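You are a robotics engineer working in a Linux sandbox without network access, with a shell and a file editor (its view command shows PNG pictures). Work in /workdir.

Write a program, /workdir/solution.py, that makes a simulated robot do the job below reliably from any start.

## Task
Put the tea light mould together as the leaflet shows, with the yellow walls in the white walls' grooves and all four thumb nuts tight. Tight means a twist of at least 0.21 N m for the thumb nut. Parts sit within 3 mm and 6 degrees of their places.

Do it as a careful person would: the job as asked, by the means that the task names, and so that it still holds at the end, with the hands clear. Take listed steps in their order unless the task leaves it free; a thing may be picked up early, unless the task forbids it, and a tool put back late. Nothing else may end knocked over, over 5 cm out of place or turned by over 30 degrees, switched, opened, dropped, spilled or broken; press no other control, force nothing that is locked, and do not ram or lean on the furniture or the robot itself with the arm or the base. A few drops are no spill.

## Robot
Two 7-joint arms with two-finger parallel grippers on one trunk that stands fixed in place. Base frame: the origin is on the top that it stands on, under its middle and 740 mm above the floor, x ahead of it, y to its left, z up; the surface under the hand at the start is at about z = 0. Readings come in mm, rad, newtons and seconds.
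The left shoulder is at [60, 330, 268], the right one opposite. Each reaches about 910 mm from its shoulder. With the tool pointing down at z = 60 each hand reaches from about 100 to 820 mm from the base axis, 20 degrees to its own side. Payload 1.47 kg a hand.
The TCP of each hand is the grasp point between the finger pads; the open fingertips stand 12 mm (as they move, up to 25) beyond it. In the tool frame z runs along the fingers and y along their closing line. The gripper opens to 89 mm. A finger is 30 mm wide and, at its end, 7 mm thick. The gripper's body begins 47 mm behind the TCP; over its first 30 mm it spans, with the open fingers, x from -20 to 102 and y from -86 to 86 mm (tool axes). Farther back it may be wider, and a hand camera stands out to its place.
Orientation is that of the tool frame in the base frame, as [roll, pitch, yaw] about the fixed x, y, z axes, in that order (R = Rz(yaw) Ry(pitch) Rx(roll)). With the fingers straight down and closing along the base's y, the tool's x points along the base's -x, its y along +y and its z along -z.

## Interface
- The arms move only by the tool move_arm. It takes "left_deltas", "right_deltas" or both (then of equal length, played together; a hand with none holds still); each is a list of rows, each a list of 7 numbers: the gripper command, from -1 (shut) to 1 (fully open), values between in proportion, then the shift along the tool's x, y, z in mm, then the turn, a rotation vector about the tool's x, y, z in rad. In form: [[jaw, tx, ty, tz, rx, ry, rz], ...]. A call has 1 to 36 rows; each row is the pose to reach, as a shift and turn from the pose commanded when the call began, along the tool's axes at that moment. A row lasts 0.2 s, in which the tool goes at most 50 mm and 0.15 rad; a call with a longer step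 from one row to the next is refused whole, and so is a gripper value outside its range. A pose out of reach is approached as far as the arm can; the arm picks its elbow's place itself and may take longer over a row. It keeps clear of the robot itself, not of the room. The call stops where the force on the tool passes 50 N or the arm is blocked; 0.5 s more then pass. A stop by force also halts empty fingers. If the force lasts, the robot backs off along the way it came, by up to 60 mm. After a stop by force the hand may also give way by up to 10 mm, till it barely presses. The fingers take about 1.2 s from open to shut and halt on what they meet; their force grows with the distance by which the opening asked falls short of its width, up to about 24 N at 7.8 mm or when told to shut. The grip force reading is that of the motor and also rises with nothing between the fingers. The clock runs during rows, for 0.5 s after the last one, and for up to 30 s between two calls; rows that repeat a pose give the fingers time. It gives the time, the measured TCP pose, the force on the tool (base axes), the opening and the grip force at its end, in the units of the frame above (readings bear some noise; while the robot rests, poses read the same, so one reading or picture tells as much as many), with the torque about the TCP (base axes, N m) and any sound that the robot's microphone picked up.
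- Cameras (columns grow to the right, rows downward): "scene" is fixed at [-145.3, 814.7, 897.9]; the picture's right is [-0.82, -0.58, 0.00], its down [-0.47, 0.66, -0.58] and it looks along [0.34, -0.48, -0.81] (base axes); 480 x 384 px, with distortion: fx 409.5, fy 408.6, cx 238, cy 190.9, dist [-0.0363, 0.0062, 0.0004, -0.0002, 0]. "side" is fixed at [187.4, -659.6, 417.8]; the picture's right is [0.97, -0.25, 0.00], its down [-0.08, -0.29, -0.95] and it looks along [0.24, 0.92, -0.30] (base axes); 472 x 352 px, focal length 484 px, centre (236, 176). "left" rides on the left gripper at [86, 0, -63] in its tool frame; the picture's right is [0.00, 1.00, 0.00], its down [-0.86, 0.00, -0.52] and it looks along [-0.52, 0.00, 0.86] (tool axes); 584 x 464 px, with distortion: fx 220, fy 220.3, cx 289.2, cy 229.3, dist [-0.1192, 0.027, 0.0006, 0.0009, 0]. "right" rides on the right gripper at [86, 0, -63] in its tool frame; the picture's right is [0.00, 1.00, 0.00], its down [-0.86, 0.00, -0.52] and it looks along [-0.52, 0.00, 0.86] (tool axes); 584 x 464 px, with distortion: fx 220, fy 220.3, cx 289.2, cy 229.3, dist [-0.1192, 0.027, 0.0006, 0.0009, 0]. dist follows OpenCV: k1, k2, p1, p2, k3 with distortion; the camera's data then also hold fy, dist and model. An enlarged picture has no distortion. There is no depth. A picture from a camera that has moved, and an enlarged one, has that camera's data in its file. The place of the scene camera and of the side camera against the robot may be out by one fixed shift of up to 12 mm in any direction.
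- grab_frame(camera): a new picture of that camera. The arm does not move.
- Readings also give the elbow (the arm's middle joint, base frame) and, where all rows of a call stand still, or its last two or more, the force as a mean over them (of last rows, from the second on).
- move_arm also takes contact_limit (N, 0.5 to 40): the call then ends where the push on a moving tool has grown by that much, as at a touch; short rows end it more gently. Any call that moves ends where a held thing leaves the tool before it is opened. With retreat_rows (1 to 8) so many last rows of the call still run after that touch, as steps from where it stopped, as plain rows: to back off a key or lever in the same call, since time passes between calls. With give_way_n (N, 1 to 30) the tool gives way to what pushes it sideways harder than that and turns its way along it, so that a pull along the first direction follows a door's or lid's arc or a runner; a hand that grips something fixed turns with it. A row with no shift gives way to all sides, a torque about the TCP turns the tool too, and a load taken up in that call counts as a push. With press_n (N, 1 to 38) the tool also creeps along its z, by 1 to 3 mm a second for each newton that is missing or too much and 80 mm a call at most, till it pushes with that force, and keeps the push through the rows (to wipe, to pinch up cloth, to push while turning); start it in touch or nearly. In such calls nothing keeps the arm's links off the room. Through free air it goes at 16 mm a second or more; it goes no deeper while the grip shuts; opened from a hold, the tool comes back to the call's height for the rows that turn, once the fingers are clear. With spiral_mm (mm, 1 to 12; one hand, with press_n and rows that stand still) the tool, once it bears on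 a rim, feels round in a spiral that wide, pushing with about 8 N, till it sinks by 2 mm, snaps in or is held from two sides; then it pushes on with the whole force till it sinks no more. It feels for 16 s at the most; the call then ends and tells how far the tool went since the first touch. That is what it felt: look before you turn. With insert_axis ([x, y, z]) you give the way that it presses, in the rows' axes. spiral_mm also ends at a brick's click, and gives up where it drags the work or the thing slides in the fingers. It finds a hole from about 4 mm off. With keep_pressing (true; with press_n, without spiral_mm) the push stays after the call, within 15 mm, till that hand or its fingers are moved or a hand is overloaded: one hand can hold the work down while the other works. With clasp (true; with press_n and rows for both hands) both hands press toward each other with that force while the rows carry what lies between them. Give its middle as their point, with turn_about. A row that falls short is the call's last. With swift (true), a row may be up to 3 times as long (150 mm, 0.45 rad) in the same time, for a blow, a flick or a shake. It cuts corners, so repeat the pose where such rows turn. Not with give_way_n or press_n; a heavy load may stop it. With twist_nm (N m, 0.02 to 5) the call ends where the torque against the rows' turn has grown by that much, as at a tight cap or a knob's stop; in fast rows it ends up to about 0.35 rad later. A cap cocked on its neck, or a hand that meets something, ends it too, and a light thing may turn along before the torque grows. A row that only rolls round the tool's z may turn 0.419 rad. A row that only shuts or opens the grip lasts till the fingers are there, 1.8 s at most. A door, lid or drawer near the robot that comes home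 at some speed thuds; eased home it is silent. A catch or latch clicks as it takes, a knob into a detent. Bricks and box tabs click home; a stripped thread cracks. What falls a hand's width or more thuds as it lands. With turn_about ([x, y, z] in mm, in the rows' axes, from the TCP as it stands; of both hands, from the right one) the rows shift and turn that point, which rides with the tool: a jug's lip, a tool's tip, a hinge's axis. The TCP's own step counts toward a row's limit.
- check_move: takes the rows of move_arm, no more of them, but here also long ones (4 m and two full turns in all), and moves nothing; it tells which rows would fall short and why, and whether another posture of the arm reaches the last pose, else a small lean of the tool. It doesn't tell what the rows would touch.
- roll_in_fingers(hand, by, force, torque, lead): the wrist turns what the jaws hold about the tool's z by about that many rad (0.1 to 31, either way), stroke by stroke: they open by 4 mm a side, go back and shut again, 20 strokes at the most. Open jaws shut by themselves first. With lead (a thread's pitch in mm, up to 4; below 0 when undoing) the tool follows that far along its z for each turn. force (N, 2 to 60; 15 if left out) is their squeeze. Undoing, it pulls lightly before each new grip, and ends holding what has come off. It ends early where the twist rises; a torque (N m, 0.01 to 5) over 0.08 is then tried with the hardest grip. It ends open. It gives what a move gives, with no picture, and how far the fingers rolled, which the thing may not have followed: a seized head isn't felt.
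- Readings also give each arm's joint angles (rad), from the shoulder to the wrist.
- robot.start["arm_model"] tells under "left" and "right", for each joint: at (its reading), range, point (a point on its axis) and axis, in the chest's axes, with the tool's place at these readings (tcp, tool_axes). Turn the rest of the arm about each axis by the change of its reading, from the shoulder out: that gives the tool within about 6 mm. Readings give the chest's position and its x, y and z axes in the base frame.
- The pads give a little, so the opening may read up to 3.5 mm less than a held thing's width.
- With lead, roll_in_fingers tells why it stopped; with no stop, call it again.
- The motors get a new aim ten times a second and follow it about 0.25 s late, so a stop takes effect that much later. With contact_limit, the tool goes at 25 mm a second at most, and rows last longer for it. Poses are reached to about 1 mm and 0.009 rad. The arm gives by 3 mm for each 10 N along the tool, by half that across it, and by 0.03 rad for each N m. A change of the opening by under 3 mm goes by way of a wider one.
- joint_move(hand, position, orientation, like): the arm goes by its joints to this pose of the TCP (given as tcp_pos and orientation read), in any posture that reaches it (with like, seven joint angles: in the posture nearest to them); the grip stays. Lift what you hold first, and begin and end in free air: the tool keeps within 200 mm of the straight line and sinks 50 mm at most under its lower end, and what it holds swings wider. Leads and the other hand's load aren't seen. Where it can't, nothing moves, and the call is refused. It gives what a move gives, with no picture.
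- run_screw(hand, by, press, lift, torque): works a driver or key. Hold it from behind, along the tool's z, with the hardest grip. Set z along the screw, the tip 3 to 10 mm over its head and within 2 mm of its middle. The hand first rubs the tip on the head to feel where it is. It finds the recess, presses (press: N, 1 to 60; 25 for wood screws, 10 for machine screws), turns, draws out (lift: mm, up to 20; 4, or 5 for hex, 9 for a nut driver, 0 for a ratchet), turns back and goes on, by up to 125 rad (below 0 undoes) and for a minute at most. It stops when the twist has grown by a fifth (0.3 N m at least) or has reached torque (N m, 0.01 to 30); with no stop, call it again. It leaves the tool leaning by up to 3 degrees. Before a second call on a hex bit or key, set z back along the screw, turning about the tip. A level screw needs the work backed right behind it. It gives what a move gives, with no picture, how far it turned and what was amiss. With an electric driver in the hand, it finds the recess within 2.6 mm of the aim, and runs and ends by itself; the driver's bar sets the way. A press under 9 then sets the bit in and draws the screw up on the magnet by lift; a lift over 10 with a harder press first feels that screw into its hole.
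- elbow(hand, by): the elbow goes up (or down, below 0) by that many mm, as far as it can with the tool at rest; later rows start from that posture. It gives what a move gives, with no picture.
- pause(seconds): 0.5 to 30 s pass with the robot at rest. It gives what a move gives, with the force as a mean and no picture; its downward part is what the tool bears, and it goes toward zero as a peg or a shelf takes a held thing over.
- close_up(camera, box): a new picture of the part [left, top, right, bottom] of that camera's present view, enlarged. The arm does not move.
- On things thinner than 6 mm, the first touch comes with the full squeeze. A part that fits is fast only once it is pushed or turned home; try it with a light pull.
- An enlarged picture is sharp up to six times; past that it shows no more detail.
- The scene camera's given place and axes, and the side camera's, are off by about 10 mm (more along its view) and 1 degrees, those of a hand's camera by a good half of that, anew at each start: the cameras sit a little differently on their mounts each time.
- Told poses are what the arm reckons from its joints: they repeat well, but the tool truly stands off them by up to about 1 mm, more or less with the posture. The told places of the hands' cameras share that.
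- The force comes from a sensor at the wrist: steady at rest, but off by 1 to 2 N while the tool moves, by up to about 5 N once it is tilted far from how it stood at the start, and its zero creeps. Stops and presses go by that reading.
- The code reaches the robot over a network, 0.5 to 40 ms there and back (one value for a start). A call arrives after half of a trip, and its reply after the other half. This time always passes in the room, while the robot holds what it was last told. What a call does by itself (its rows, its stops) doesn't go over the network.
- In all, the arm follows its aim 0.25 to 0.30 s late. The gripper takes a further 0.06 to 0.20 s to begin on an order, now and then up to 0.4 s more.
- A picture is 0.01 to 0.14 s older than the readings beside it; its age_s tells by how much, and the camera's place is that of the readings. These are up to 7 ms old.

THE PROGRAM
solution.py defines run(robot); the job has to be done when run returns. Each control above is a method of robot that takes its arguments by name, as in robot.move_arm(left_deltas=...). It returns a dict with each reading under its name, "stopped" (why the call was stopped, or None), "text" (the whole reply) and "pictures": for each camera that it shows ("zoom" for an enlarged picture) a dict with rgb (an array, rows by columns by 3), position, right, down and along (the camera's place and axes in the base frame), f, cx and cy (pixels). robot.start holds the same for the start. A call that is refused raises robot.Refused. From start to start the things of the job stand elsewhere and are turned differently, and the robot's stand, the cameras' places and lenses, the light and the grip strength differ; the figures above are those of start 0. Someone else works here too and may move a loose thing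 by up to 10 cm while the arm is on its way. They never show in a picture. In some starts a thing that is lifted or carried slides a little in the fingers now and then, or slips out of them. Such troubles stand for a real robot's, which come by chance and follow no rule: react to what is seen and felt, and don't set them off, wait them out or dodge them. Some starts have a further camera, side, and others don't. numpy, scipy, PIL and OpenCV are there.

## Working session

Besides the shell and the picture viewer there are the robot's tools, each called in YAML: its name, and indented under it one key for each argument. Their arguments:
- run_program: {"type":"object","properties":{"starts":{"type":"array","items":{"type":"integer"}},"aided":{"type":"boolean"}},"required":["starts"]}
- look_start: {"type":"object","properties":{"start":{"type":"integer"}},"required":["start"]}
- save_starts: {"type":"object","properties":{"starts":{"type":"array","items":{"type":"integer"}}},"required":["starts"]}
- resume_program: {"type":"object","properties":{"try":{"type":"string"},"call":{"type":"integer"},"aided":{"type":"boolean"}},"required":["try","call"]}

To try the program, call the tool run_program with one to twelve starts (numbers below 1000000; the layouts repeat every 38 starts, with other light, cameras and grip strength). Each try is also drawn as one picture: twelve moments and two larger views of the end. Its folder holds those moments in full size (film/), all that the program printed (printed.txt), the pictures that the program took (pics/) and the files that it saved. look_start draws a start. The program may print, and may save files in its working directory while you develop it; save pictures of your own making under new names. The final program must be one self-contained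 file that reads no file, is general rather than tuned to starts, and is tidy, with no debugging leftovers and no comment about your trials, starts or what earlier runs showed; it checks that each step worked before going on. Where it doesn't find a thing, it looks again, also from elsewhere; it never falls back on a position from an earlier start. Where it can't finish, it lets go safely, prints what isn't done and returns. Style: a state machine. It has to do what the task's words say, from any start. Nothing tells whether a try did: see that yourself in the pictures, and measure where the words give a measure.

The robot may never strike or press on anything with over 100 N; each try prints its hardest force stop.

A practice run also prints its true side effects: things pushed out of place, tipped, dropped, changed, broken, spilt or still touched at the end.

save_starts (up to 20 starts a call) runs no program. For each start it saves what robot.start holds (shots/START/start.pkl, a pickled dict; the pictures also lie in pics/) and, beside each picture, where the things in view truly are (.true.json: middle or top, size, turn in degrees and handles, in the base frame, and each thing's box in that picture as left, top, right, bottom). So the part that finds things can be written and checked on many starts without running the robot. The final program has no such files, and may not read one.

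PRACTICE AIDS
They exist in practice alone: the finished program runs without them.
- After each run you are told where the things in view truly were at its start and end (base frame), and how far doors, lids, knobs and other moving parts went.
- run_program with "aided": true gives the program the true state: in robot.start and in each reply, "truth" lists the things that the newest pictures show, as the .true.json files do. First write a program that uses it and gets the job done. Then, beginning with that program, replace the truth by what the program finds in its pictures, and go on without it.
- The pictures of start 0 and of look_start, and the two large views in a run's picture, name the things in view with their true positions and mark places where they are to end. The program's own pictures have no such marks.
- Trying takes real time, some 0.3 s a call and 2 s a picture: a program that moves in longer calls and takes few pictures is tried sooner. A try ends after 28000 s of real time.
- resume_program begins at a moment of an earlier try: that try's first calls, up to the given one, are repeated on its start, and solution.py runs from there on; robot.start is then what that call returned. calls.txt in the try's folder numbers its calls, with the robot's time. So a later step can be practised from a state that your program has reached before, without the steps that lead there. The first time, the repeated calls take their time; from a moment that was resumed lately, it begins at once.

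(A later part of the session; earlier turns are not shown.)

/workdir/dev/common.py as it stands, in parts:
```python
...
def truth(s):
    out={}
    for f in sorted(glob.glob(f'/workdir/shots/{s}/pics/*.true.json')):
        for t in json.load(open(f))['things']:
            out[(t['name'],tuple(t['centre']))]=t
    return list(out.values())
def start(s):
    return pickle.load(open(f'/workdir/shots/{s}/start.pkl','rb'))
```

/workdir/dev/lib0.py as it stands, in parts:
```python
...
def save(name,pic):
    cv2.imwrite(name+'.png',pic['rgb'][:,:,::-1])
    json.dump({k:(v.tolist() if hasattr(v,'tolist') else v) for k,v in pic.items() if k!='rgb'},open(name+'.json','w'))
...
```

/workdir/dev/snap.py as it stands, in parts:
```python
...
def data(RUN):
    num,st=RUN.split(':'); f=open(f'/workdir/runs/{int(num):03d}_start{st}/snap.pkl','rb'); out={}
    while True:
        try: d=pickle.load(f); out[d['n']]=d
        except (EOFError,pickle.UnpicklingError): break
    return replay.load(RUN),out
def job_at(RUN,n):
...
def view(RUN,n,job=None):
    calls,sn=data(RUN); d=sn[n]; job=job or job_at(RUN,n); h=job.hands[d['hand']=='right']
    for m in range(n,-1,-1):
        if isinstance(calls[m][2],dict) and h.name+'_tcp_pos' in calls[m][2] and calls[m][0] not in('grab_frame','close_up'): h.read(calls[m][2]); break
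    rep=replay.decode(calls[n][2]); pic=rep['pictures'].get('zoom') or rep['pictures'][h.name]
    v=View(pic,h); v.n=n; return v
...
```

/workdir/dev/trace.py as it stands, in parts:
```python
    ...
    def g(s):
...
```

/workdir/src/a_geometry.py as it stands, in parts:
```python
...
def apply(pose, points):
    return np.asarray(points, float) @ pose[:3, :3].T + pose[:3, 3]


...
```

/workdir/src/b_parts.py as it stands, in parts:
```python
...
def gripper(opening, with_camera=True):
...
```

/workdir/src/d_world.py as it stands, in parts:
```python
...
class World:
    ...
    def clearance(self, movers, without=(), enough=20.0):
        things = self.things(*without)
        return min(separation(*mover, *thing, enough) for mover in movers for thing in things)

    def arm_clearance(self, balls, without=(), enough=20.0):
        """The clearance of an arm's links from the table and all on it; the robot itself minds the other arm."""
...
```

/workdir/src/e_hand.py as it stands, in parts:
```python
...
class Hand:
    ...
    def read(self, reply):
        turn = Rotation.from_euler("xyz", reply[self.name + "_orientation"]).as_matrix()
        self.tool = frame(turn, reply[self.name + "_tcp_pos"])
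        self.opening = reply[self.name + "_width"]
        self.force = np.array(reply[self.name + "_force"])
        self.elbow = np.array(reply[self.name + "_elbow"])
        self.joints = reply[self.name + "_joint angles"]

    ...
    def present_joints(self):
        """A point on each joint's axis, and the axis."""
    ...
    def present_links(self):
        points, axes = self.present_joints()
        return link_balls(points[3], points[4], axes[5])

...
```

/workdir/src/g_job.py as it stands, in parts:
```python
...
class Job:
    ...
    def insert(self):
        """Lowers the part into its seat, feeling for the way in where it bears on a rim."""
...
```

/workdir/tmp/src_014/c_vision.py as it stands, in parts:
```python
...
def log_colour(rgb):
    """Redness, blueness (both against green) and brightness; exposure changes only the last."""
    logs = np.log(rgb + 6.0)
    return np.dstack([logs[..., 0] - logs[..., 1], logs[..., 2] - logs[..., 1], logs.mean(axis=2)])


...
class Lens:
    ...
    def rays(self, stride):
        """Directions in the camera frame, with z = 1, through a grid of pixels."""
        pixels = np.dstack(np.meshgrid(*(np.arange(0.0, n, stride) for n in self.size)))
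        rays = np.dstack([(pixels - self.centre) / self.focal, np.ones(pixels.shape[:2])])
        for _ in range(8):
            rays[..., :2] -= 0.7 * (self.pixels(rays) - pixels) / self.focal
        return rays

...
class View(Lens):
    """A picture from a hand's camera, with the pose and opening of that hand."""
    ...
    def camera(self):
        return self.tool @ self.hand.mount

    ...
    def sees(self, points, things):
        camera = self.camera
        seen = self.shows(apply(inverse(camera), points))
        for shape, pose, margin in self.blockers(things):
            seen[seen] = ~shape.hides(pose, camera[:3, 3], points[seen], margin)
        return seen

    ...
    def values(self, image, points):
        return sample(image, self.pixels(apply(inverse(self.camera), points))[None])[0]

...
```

View /workdir/tmp/a.png

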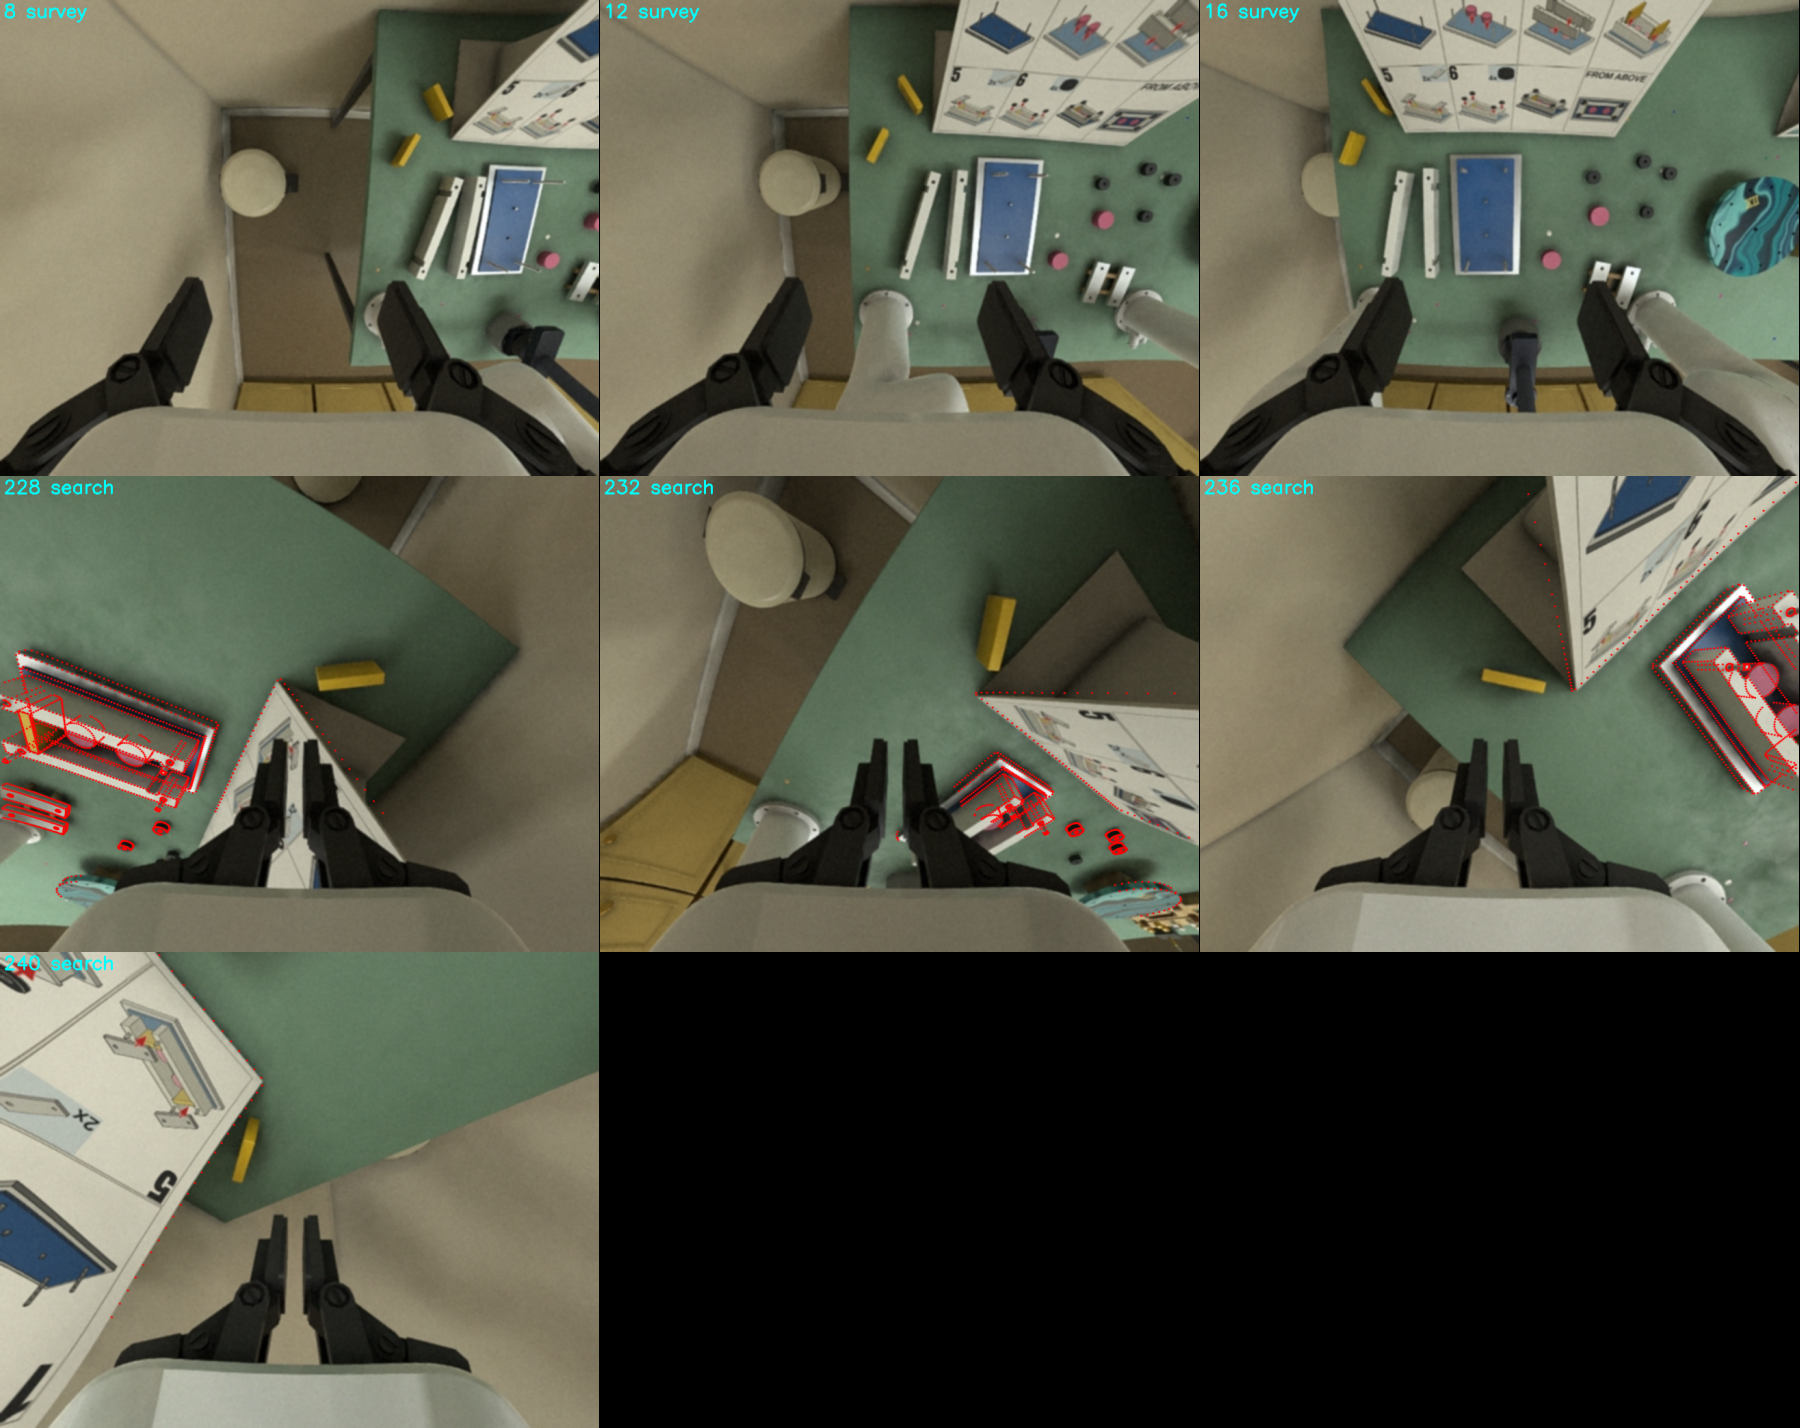

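```bash
cd /workdir && ls runs/016_start47/film | head -20; python3 - <<'EOF'
import sys; sys.path.insert(0,'/workdir/dev')
from snap import *
calls,sn=data('16:47'); j=job_at('16:47',228); h=j.hands[0]
for n in (221,244,267,290,313,314,315,316):
    r=calls[n][2]
    if isinstance(r,dict) and 'left_tcp_pos' in r:
        h.read(r); P,A=h.present_joints(); g=gripper(round(h.opening))
        print(n,r['stopped'] and r['stopped'][20:80],'tcp',h.tool[:3,3],'z',h.tool[:3,2],'J5',P[4],'J7',P[6],'elbow',P[3],'grip max',apply(h.tool,g.corners).max(axis=0),'clr',round(j.world.clearance([(g,h.tool)],[],100)),round(j.world.arm_clearance(h.present_links(),[],100)))
def ray(v,u,z):
    R=v.rays(1)[int(u[1]),int(u[0])]; d=v.camera[:3,:3]@R; return v.camera[:3,3]+d*(z-v.camera[2,3])/d[2]
v=view('16:47',8,j); k=584/600
print('floor corner',ray(v,(229*k,117*k),-740),'along far',ray(v,(335*k,119*k),-740),'along side',ray(v,(243*k,370*k),-740),'table corner',ray(v,(380*k,10*k),0), ray(v,(352*k,364*k),0))
v=view('16:47',236,j); print(ray(v,(144*k,(646-476)*k),0))
EOF
```

```text
00_0s.png
01_29s.png
02_60s.png
03_84s.png
04_104s.png
05_132s.png
06_157s.png
07_197s.png
08_239s.png
09_297s.png
10_349s.png
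11_428s.png
221 eft hand): the arm was blocked (hand on something outside);  tcp [559.1 316.6 151.2] z [-0.4  -0.25 -0.88] J5 [587.3  389.09 397.29] J7 [618.5  354.92 283.01] elbow [247.75 413.26 483.48] grip max [724.86 442.72 440.13] clr 19 47
244 ft hand): the arm was blocked (hand on something outside); t tcp [548.1 316.8 139.7] z [-0.39 -0.27 -0.88] J5 [576.32 377.32 389.36] J7 [606.67 357.92 271.46] elbow [244.29 351.79 500.76] grip max [712.77 446.8  428.15] clr 19 41
267 eft hand): the arm was blocked (hand on something outside);  tcp [548.2 319.3 134.1] z [-0.39 -0.28 -0.88] J5 [575.02 392.49 380.37] J7 [606.79 360.15 265.72] elbow [241.86 408.66 490.16] grip max [712.38 451.53 422.16] clr 22 46
290 ft hand): the arm was blocked (hand on something outside); t tcp [547.4 317.3 137.2] z [-0.39 -0.27 -0.88] J5 [576.64 375.97 386.91] J7 [606.44 357.19 268.76] elbow [245.39 348.42 500.18] grip max [712.78 447.93 425.26] clr 20 39
313 eft hand): the arm was blocked (hand on something outside);  tcp [559.4 319.9 135.1] z [-0.4  -0.27 -0.88] J5 [587.57 391.18 381.75] J7 [618.83 359.61 266.75] elbow [251.64 404.95 483.11] grip max [724.84 449.52 423.36] clr 27 41
314 None tcp [559.3 320.  135.1] z [-0.4  -0.27 -0.88] J5 [587.57 391.18 381.75] J7 [618.83 359.61 266.75] elbow [251.64 404.95 483.11] grip max [724.98 449.26 423.36] clr 27 41
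315 ft hand): the arm was blocked; the commanded pose is now the tcp [560.5 319.3 153.9] z [-0.39 -0.27 -0.88] J5 [587.31 390.62 400.94] J7 [619.15 358.97 286.12] elbow [247.26 402.34 487.8 ] grip max [724.54 448.79 442.64] clr 21 46
316 None tcp [560.2 319.4 200.2] z [-0.39 -0.27 -0.88] J5 [586.94 391.47 446.72] J7 [618.79 359.2  332.07] elbow [239.3  396.94 496.  ] grip max [724.24 448.89 488.94] clr 20 100
floor corner [ 687.14  914.75 -740.  ] along far [ 682.16  371.18 -740.  ] along side [-879.17  906.45 -740.  ] table corner [694.4  408.81   0.  ] [-94.85 408.39   0.  ]
[694.76 406.65   0.  ]
```

View /workdir/runs/016_start47/film.png

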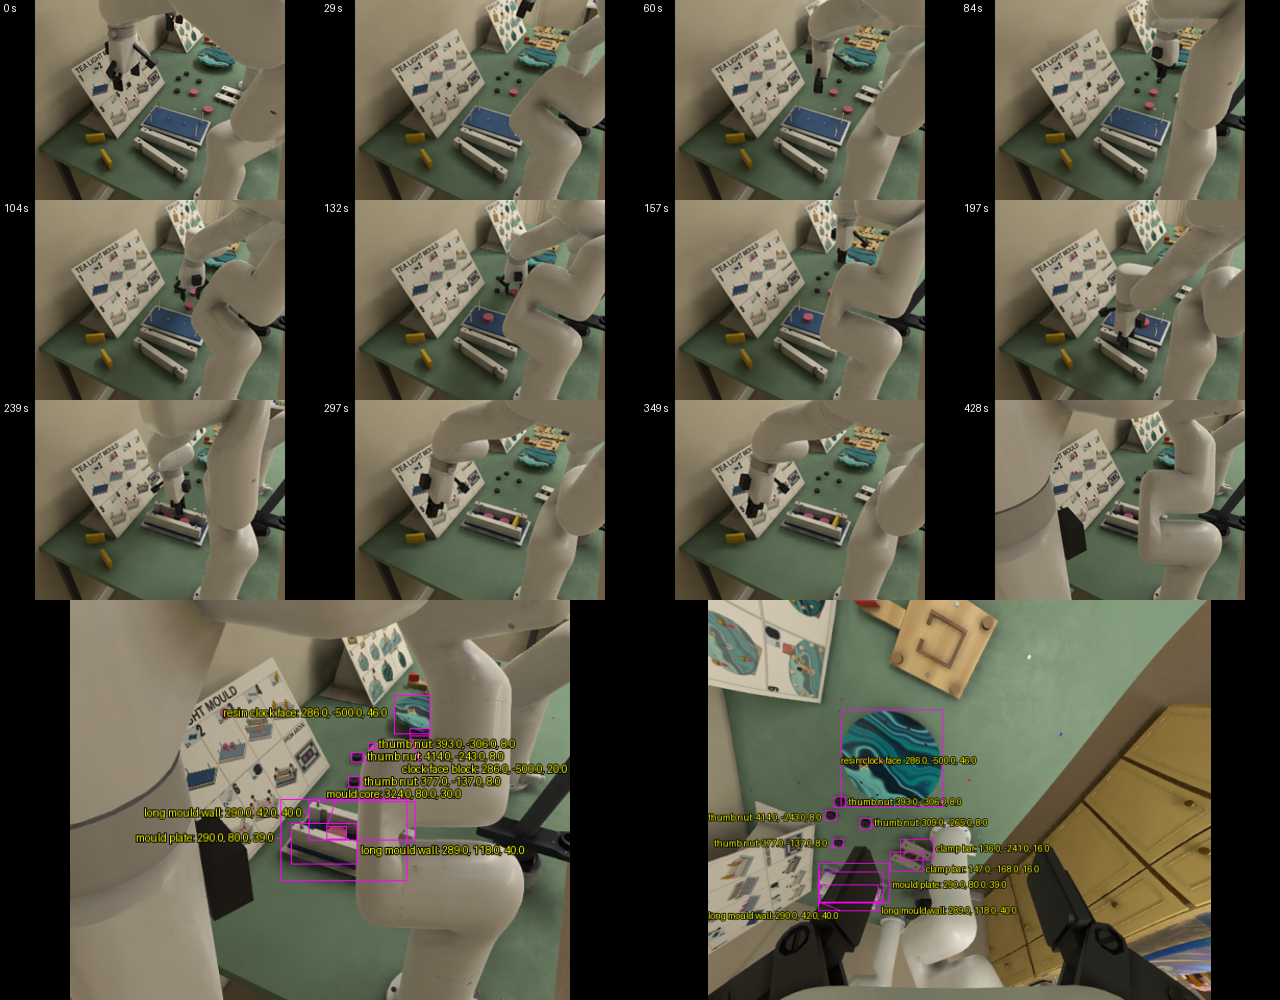

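```bash
cd /workdir && python3 dev/snap.py 16:60 16,24-38 3 600; cp tmp/a.png tmp/a1.png; python3 dev/snap.py 16:70 12,16,20 3 600;  python3 -c "
import cv2,numpy as np
a,b=cv2.imread('/workdir/tmp/a1.png'),cv2.imread('/workdir/tmp/a.png'); cv2.imwrite('/workdir/tmp/a.png',np.vstack([a,b]))"
```

```text
(no output)
```

View /workdir/tmp/a.png

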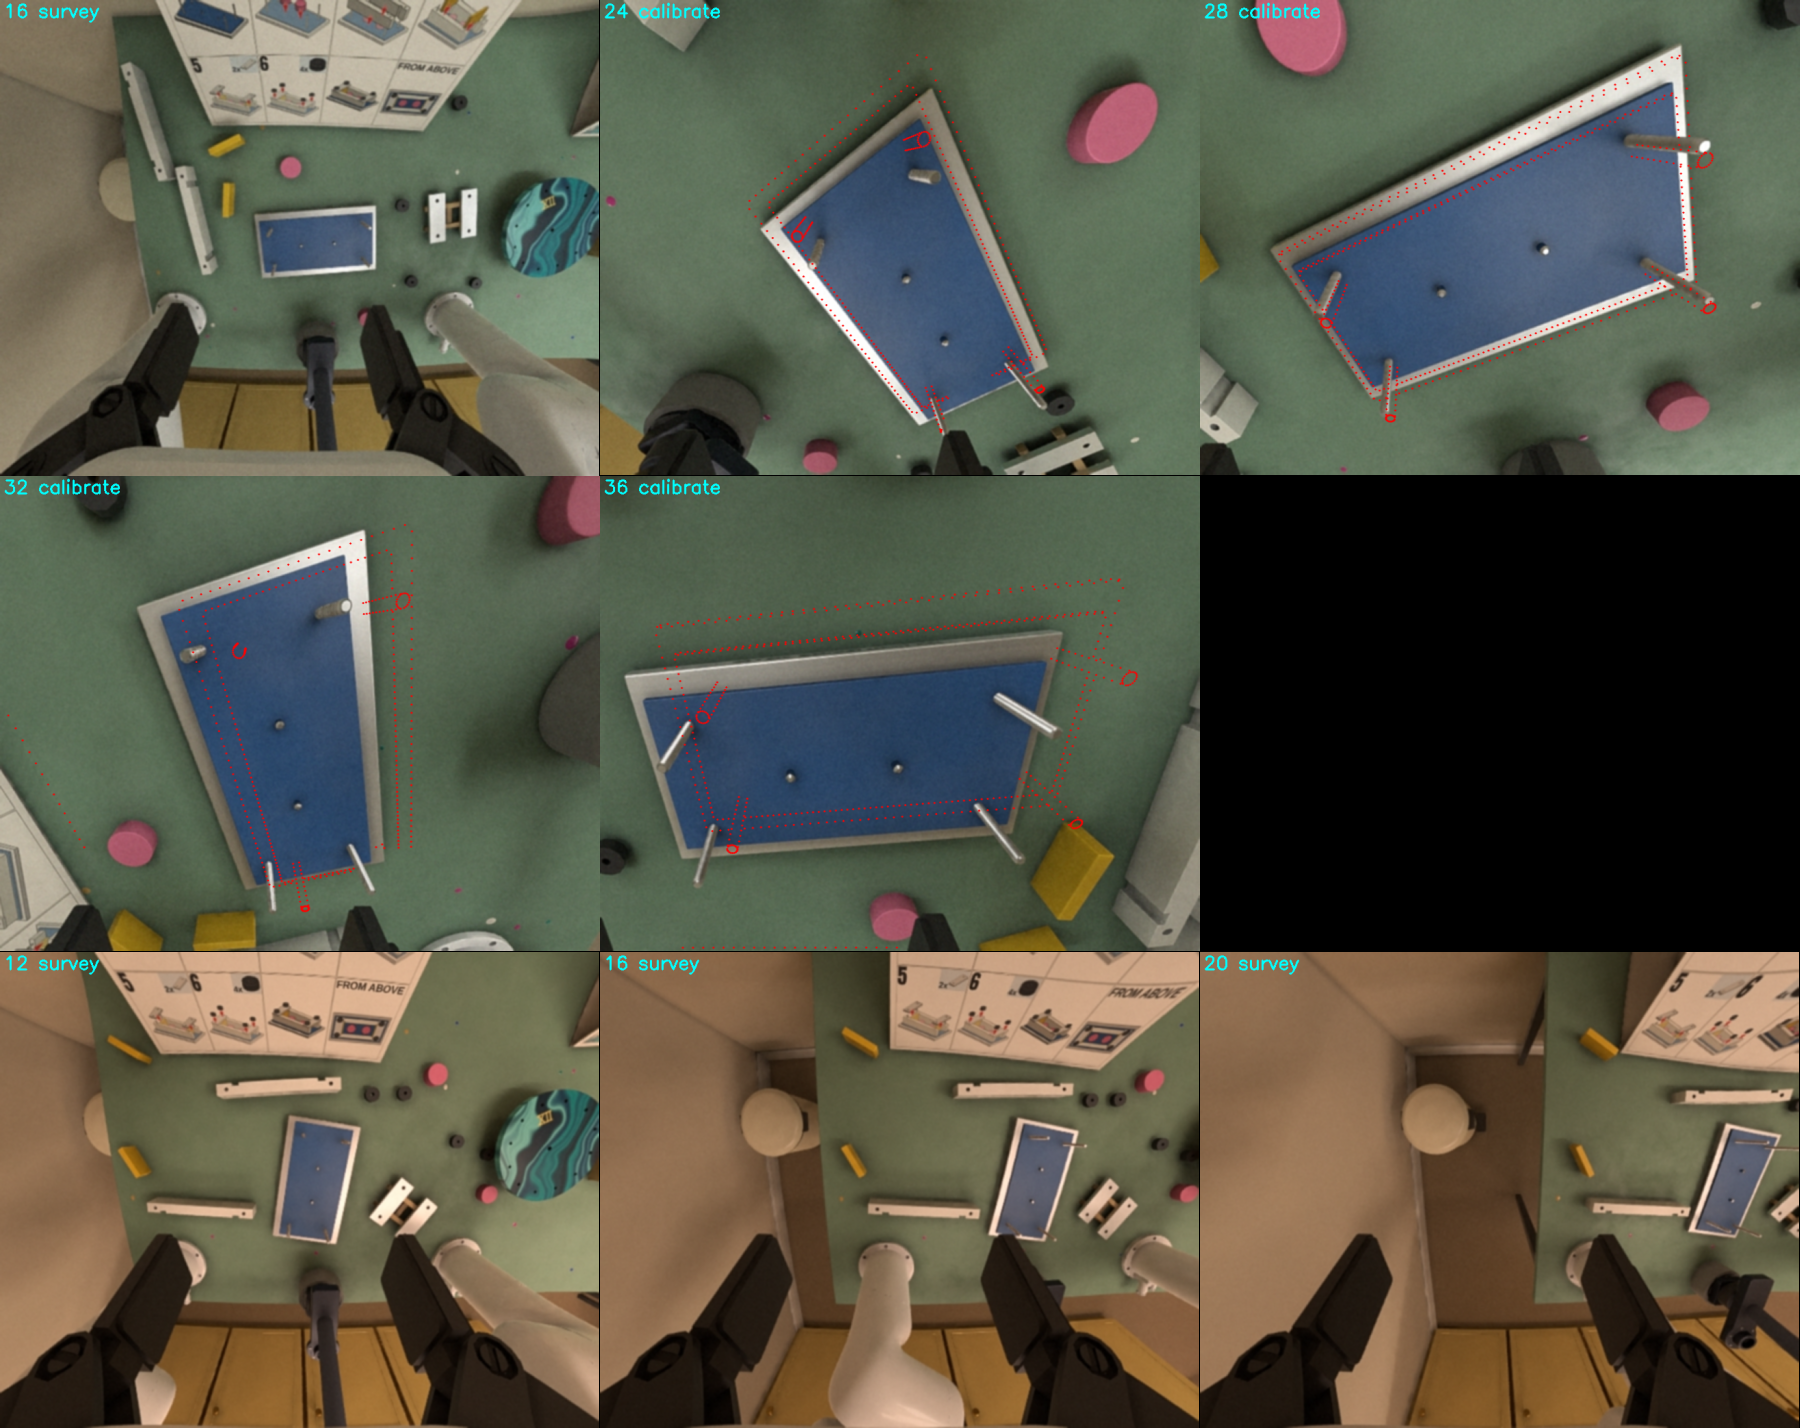

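save_starts:
  starts: [70,100,101,102,103,104,105,106,107,108,109,110,111,112,113,114,115,116,117,118]

```text
shots/70: start.pkl, pics/000_scene.true.json, pics/000_right.true.json, pics/000_left.true.json, pics/000_side.true.json
shots/100: start.pkl, pics/000_scene.true.json, pics/000_right.true.json, pics/000_left.true.json, pics/000_side.true.json
shots/101: start.pkl, pics/000_scene.true.json, pics/000_right.true.json, pics/000_left.true.json, pics/000_side.true.json
shots/102: start.pkl, pics/000_scene.true.json, pics/000_right.true.json, pics/000_left.true.json, pics/000_side.true.json
shots/103: start.pkl, pics/000_scene.true.json, pics/000_right.true.json, pics/000_left.true.json, pics/000_side.true.json
shots/104: start.pkl, pics/000_scene.true.json, pics/000_right.true.json, pics/000_left.true.json, pics/000_side.true.json
shots/105: start.pkl, pics/000_scene.true.json, pics/000_right.true.json, pics/000_left.true.json, pics/000_side.true.json
shots/106: start.pkl, pics/000_scene.true.json, pics/000_right.true.json, pics/000_left.true.json, pics/000_side.true.json
shots/107: start.pkl, pics/000_scene.true.json, pics/000_right.true.json, pics/000_left.true.json, pics/000_side.true.json
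shots/108: start.pkl, pics/000_scene.true.json, pics/000_right.true.json, pics/000_left.true.json, pics/000_side.true.json
shots/109: start.pkl, pics/000_scene.true.json, pics/000_right.true.json, pics/000_left.true.json, pics/000_side.true.json
shots/110: start.pkl, pics/000_scene.true.json, pics/000_right.true.json, pics/000_left.true.json, pics/000_side.true.json
shots/111: start.pkl, pics/000_scene.true.json, pics/000_right.true.json, pics/000_left.true.json, pics/000_side.true.json
shots/112: start.pkl, pics/000_scene.true.json, pics/000_right.true.json, pics/000_left.true.json, pics/000_side.true.json
shots/113: start.pkl, pics/000_scene.true.json, pics/000_right.true.json, pics/000_left.true.json, pics/000_side.true.json
shots/114: start.pkl, pics/000_scene.true.json, pics/000_right.true.json, pics/000_left.true.json, pics/000_side.true.json
shots/115: start.pkl, pics/000_scene.true.json, pics/000_right.true.json, pics/000_left.true.json, pics/000_side.true.json
shots/116: start.pkl, pics/000_scene.true.json, pics/000_right.true.json, pics/000_left.true.json, pics/000_side.true.json
shots/117: start.pkl, pics/000_scene.true.json, pics/000_right.true.json, pics/000_left.true.json, pics/000_side.true.json
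shots/118: start.pkl, pics/000_scene.true.json, pics/000_right.true.json, pics/000_left.true.json, pics/000_side.true.json
```

save_starts:
  starts: [119,120,121,122,123,124,125,126,127,128,129,130,131,132,133,134,135,136,137,138]

```text
shots/119: start.pkl, pics/000_scene.true.json, pics/000_right.true.json, pics/000_left.true.json, pics/000_side.true.json
shots/120: start.pkl, pics/000_scene.true.json, pics/000_right.true.json, pics/000_left.true.json, pics/000_side.true.json
shots/121: start.pkl, pics/000_scene.true.json, pics/000_right.true.json, pics/000_left.true.json, pics/000_side.true.json
shots/122: start.pkl, pics/000_scene.true.json, pics/000_right.true.json, pics/000_left.true.json, pics/000_side.true.json
shots/123: start.pkl, pics/000_scene.true.json, pics/000_right.true.json, pics/000_left.true.json, pics/000_side.true.json
shots/124: start.pkl, pics/000_scene.true.json, pics/000_right.true.json, pics/000_left.true.json, pics/000_side.true.json
shots/125: start.pkl, pics/000_scene.true.json, pics/000_right.true.json, pics/000_left.true.json, pics/000_side.true.json
shots/126: start.pkl, pics/000_scene.true.json, pics/000_right.true.json, pics/000_left.true.json, pics/000_side.true.json
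shots/127: start.pkl, pics/000_scene.true.json, pics/000_right.true.json, pics/000_left.true.json, pics/000_side.true.json
shots/128: start.pkl, pics/000_scene.true.json, pics/000_right.true.json, pics/000_left.true.json, pics/000_side.true.json
shots/129: start.pkl, pics/000_scene.true.json, pics/000_right.true.json, pics/000_left.true.json, pics/000_side.true.json
shots/130: start.pkl, pics/000_scene.true.json, pics/000_right.true.json, pics/000_left.true.json, pics/000_side.true.json
shots/131: start.pkl, pics/000_scene.true.json, pics/000_right.true.json, pics/000_left.true.json, pics/000_side.true.json
shots/132: start.pkl, pics/000_scene.true.json, pics/000_right.true.json, pics/000_left.true.json, pics/000_side.true.json
shots/133: start.pkl, pics/000_scene.true.json, pics/000_right.true.json, pics/000_left.true.json, pics/000_side.true.json
shots/134: start.pkl, pics/000_scene.true.json, pics/000_right.true.json, pics/000_left.true.json, pics/000_side.true.json
shots/135: start.pkl, pics/000_scene.true.json, pics/000_right.true.json, pics/000_left.true.json, pics/000_side.true.json
shots/136: start.pkl, pics/000_scene.true.json, pics/000_right.true.json, pics/000_left.true.json, pics/000_side.true.json
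shots/137: start.pkl, pics/000_scene.true.json, pics/000_right.true.json, pics/000_left.true.json, pics/000_side.true.json
shots/138: start.pkl, pics/000_scene.true.json, pics/000_right.true.json, pics/000_left.true.json, pics/000_side.true.json
```

save_starts:
  starts: [139,140,141,142,143,144,145,146,147,148,149,150,151,152,153,154,155,156,157,158]

```text
shots/139: start.pkl, pics/000_scene.true.json, pics/000_right.true.json, pics/000_left.true.json, pics/000_side.true.json
shots/140: start.pkl, pics/000_scene.true.json, pics/000_right.true.json, pics/000_left.true.json, pics/000_side.true.json
shots/141: start.pkl, pics/000_scene.true.json, pics/000_right.true.json, pics/000_left.true.json, pics/000_side.true.json
shots/142: start.pkl, pics/000_scene.true.json, pics/000_right.true.json, pics/000_left.true.json, pics/000_side.true.json
shots/143: start.pkl, pics/000_scene.true.json, pics/000_right.true.json, pics/000_left.true.json, pics/000_side.true.json
shots/144: start.pkl, pics/000_scene.true.json, pics/000_right.true.json, pics/000_left.true.json, pics/000_side.true.json
shots/145: start.pkl, pics/000_scene.true.json, pics/000_right.true.json, pics/000_left.true.json, pics/000_side.true.json
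shots/146: start.pkl, pics/000_scene.true.json, pics/000_right.true.json, pics/000_left.true.json, pics/000_side.true.json
shots/147: start.pkl, pics/000_scene.true.json, pics/000_right.true.json, pics/000_left.true.json, pics/000_side.true.json
shots/148: start.pkl, pics/000_scene.true.json, pics/000_right.true.json, pics/000_left.true.json, pics/000_side.true.json
shots/149: start.pkl, pics/000_scene.true.json, pics/000_right.true.json, pics/000_left.true.json, pics/000_side.true.json
shots/150: start.pkl, pics/000_scene.true.json, pics/000_right.true.json, pics/000_left.true.json, pics/000_side.true.json
shots/151: start.pkl, pics/000_scene.true.json, pics/000_right.true.json, pics/000_left.true.json, pics/000_side.true.json
shots/152: start.pkl, pics/000_scene.true.json, pics/000_right.true.json, pics/000_left.true.json, pics/000_side.true.json
shots/153: start.pkl, pics/000_scene.true.json, pics/000_right.true.json, pics/000_left.true.json, pics/000_side.true.json
shots/154: start.pkl, pics/000_scene.true.json, pics/000_right.true.json, pics/000_left.true.json, pics/000_side.true.json
shots/155: start.pkl, pics/000_scene.true.json, pics/000_right.true.json, pics/000_left.true.json, pics/000_side.true.json
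shots/156: start.pkl, pics/000_scene.true.json, pics/000_right.true.json, pics/000_left.true.json, pics/000_side.true.json
shots/157: start.pkl, pics/000_scene.true.json, pics/000_right.true.json, pics/000_left.true.json, pics/000_side.true.json
shots/158: start.pkl, pics/000_scene.true.json, pics/000_right.true.json, pics/000_left.true.json, pics/000_side.true.json
```

```bash
cd /workdir && cat dev/common.py dev/colstat.py dev/t_start.py
```

```text
import json, glob, pickle, numpy as np, cv2, os
def truth(s):
    out={}
    for f in sorted(glob.glob(f'/workdir/shots/{s}/pics/*.true.json')):
        for t in json.load(open(f))['things']:
            out[(t['name'],tuple(t['centre']))]=t
    return list(out.values())
def start(s):
    return pickle.load(open(f'/workdir/shots/{s}/start.pkl','rb'))
import sys; sys.path.insert(0,'/workdir/dev')
from common import *
from lib0 import proj
np.set_printoptions(precision=2,suppress=True,linewidth=200)
from collections import defaultdict
S=defaultdict(list)
def lc(rgb):
    l=np.log(rgb+6.0); return np.stack([l[...,0]-l[...,1],l[...,2]-l[...,1],l.mean(-1)],-1)
for s in range(38):
    st=start(s)
    for c in('left','right'):
        p=st['pictures'][c]; im=lc(cv2.GaussianBlur(p['rgb'].astype('f4'),(0,0),.8))
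        g=(im[...,0]<-.12)&(im[...,1]<-.03)&(im[...,0]>-.6); g[300:]=False
        t=np.median(im[g],0); S['table'].append(t); S['tablelo'].append(np.percentile(im[g],3,axis=0)-t); S['tablehi'].append(np.percentile(im[g],97,axis=0)-t)
        for th in truth(s):
            n=th['name']; P=np.array(th['centre'],float); P[2]=th['foot_top_z'][1]
            if n=='mould plate': P[2]=20; 
            if n=='mould leaflet': P=P+[-85,0,-250]
            if n=='thumb nut': P[2]=9;P[0]-=4
            if 'wall' in n: P[2]=33
            u,v=proj(p,P)
            if 20<u<560 and 10<v<270 and (P-p['position'])@p['along']>100: S[n].append(im[int(v),int(u)]-t)
        S['finger'].append(im[330,170]-t)
for k,v in S.items():
    v=np.array(v); print(k,len(v),*[np.percentile(v[:,i],[2,15,50,85,98]) for i in range(3)])
import sys,time; sys.path.insert(0,'/workdir/dev')
from common import *; from S import *; from mont import mont
class R: pass
ims=[]
for s in map(int,sys.argv[1:]):
    r=R(); r.start=start(s); hands=[Hand(r,n) for n in('left','right')]
    views=[View(r.start['pictures'][h.name],h) for h in hands]
    w=World(hands); t0=time.time()
    w.find_scenery(views); t1=time.time()
    ok=w.find_plate(views); t2=time.time()
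    for k in LEAFLET_ORDER: w.find_parts(views,k)
    t3=time.time()
    T=truth(s); out=[]
    if ok:
        t=[t for t in T if t['name']=='mould plate'][0]; out.append(f"plate {gap(w.plate,true_pose(t)):.0f}")
    for p in w.parts:
        t=min((t for t in T if NAMES.get(t['name']) is p.kind),key=lambda t:gap(p.pose,true_pose(t)))
        e=gap(p.pose,true_pose(t)); dy=0 if p.kind.symmetry is None else np.degrees(wrap(yaw_of(p.pose)-yaw_of(true_pose(t)),2*np.pi/len(p.kind.symmetry)))
        out.append(f"{p.kind.name[:1]}{p.kind.name.split()[1][0]}{e:.0f}"+(f"/{dy:.0f}" if abs(dy)>2 else '')+('!!!' if e>15 else ''))
    print(s,[('L' if sh is LEAFLET else 'C') for sh,_ in w.scenery],len(w.parts),' '.join(out),f'{t1-t0:.1f} {t2-t1:.1f} {t3-t2:.1f}',flush=True)
    for v in views: ims.append(draw(v,[(sh,p,(0,0,255)) for sh,p in w.things() if len(sh._samples)]))
mont(ims[:6],'tmp/a.png',2,876)
```

```bash
cd /workdir && cat > tmp/c1.py <<'EOF'
import sys,os; sys.path.insert(0,'/workdir/dev')
from common import *; from S import *
class R: pass
rows=[]
for s in sorted(map(int,os.listdir('shots'))):
    r=R(); r.start=start(s)
    for n in('left','right'):
        h=Hand(r,n); p=r.start['pictures'][n]; v=View(p,h)
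        T=truth(s); ck=[t for t in T if t['name']=='resin clock face']
        pts=np.array([(x,y,0.) for x in range(150,460,6) for y in range(-300,400,6)]); pts=pts[v.sees(pts,[])]
        c=v.values(log_colour(cv2.GaussianBlur(v.rgb,(0,0),1)).astype('f4'),pts)
        H,a,b=np.histogram2d(c[:,0],c[:,1],80,[(-1,1),(-1,1)]); H=cv2.GaussianBlur(H,(0,0),1.2); i,j=np.unravel_index(H.argmax(),H.shape)
        near=np.hypot(c[:,0]-a[i]-.0125,c[:,1]-b[j]-.0125)<.08; m=np.median(c[near],0)
        white=np.median(log_colour(v.rgb)[440:460,220:360].reshape(-1,3),0)
        rows.append([s,n=='right',*m,*(h.table_colour-m),*(white-m),near.mean(),len(pts),*h.tool[:3,3],v.rgb.mean()])
rows=np.array(rows); np.save('tmp/c1.npy',rows)
for k,nm in enumerate('s hand r b l dr db dl wr wb wl share n x y z mean'.split()): print(nm,np.percentile(rows[:,k],[0,2,15,50,85,98,100]))
print(rows[np.abs(rows[:,5:7]).max(axis=1)>.03])
EOF
python3 tmp/c1.py
```

```text
s [  0.     1.9   14.25 109.5  143.75 156.1  158.  ]
hand [0.  0.  0.  0.5 1.  1.  1. ]
r [-0.25 -0.22 -0.19 -0.17 -0.14 -0.1   0.03]
b [-0.33 -0.27 -0.24 -0.21 -0.18 -0.15 -0.12]
l [4.28 4.38 4.45 4.55 4.64 4.78 4.84]
dr [-0.28 -0.01 -0.   -0.    0.    0.01  0.01]
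db [-0.04 -0.02 -0.01 -0.    0.    0.01  0.17]
dl [-0.31 -0.2  -0.1  -0.02  0.03  0.06  0.3 ]
wr [0.16 0.17 0.19 0.2  0.24 0.25 0.26]
wb [-0.    0.    0.03  0.09  0.11  0.12  0.13]
wl [0.04 0.1  0.26 0.38 0.48 0.61 0.63]
share [0.28 0.4  0.53 0.62 0.68 0.74 0.79]
n [1234.   2141.1  3072.5  4268.   5733.75 6063.6  6081.  ]
x [ 67.4  175.06 354.73 389.8  461.8  497.81 545.4 ]
y [-243.3  -192.7  -106.65   97.1   469.17  711.94  730.7 ]
z [252.1  255.23 275.27 310.55 350.82 362.15 363.5 ]
mean [ 74.95  84.98  92.82 100.89 109.33 117.02 126.25]
[[  27.      0.     -0.18   -0.18    4.6     0.     -0.04   -0.28    0.21    0.1     0.45    0.46 2429.    390.    535.4   285.4    93.1 ]
 [  70.      0.      0.     -0.31    4.49   -0.28    0.07   -0.31    0.24    0.02    0.36    0.67 6053.    346.8   182.2   356.5    94.04]
 [ 105.      1.      0.03   -0.33    4.42   -0.25    0.17    0.3     0.19    0.1     0.42    0.36 3830.    461.6    21.4   276.1    96.92]]
```

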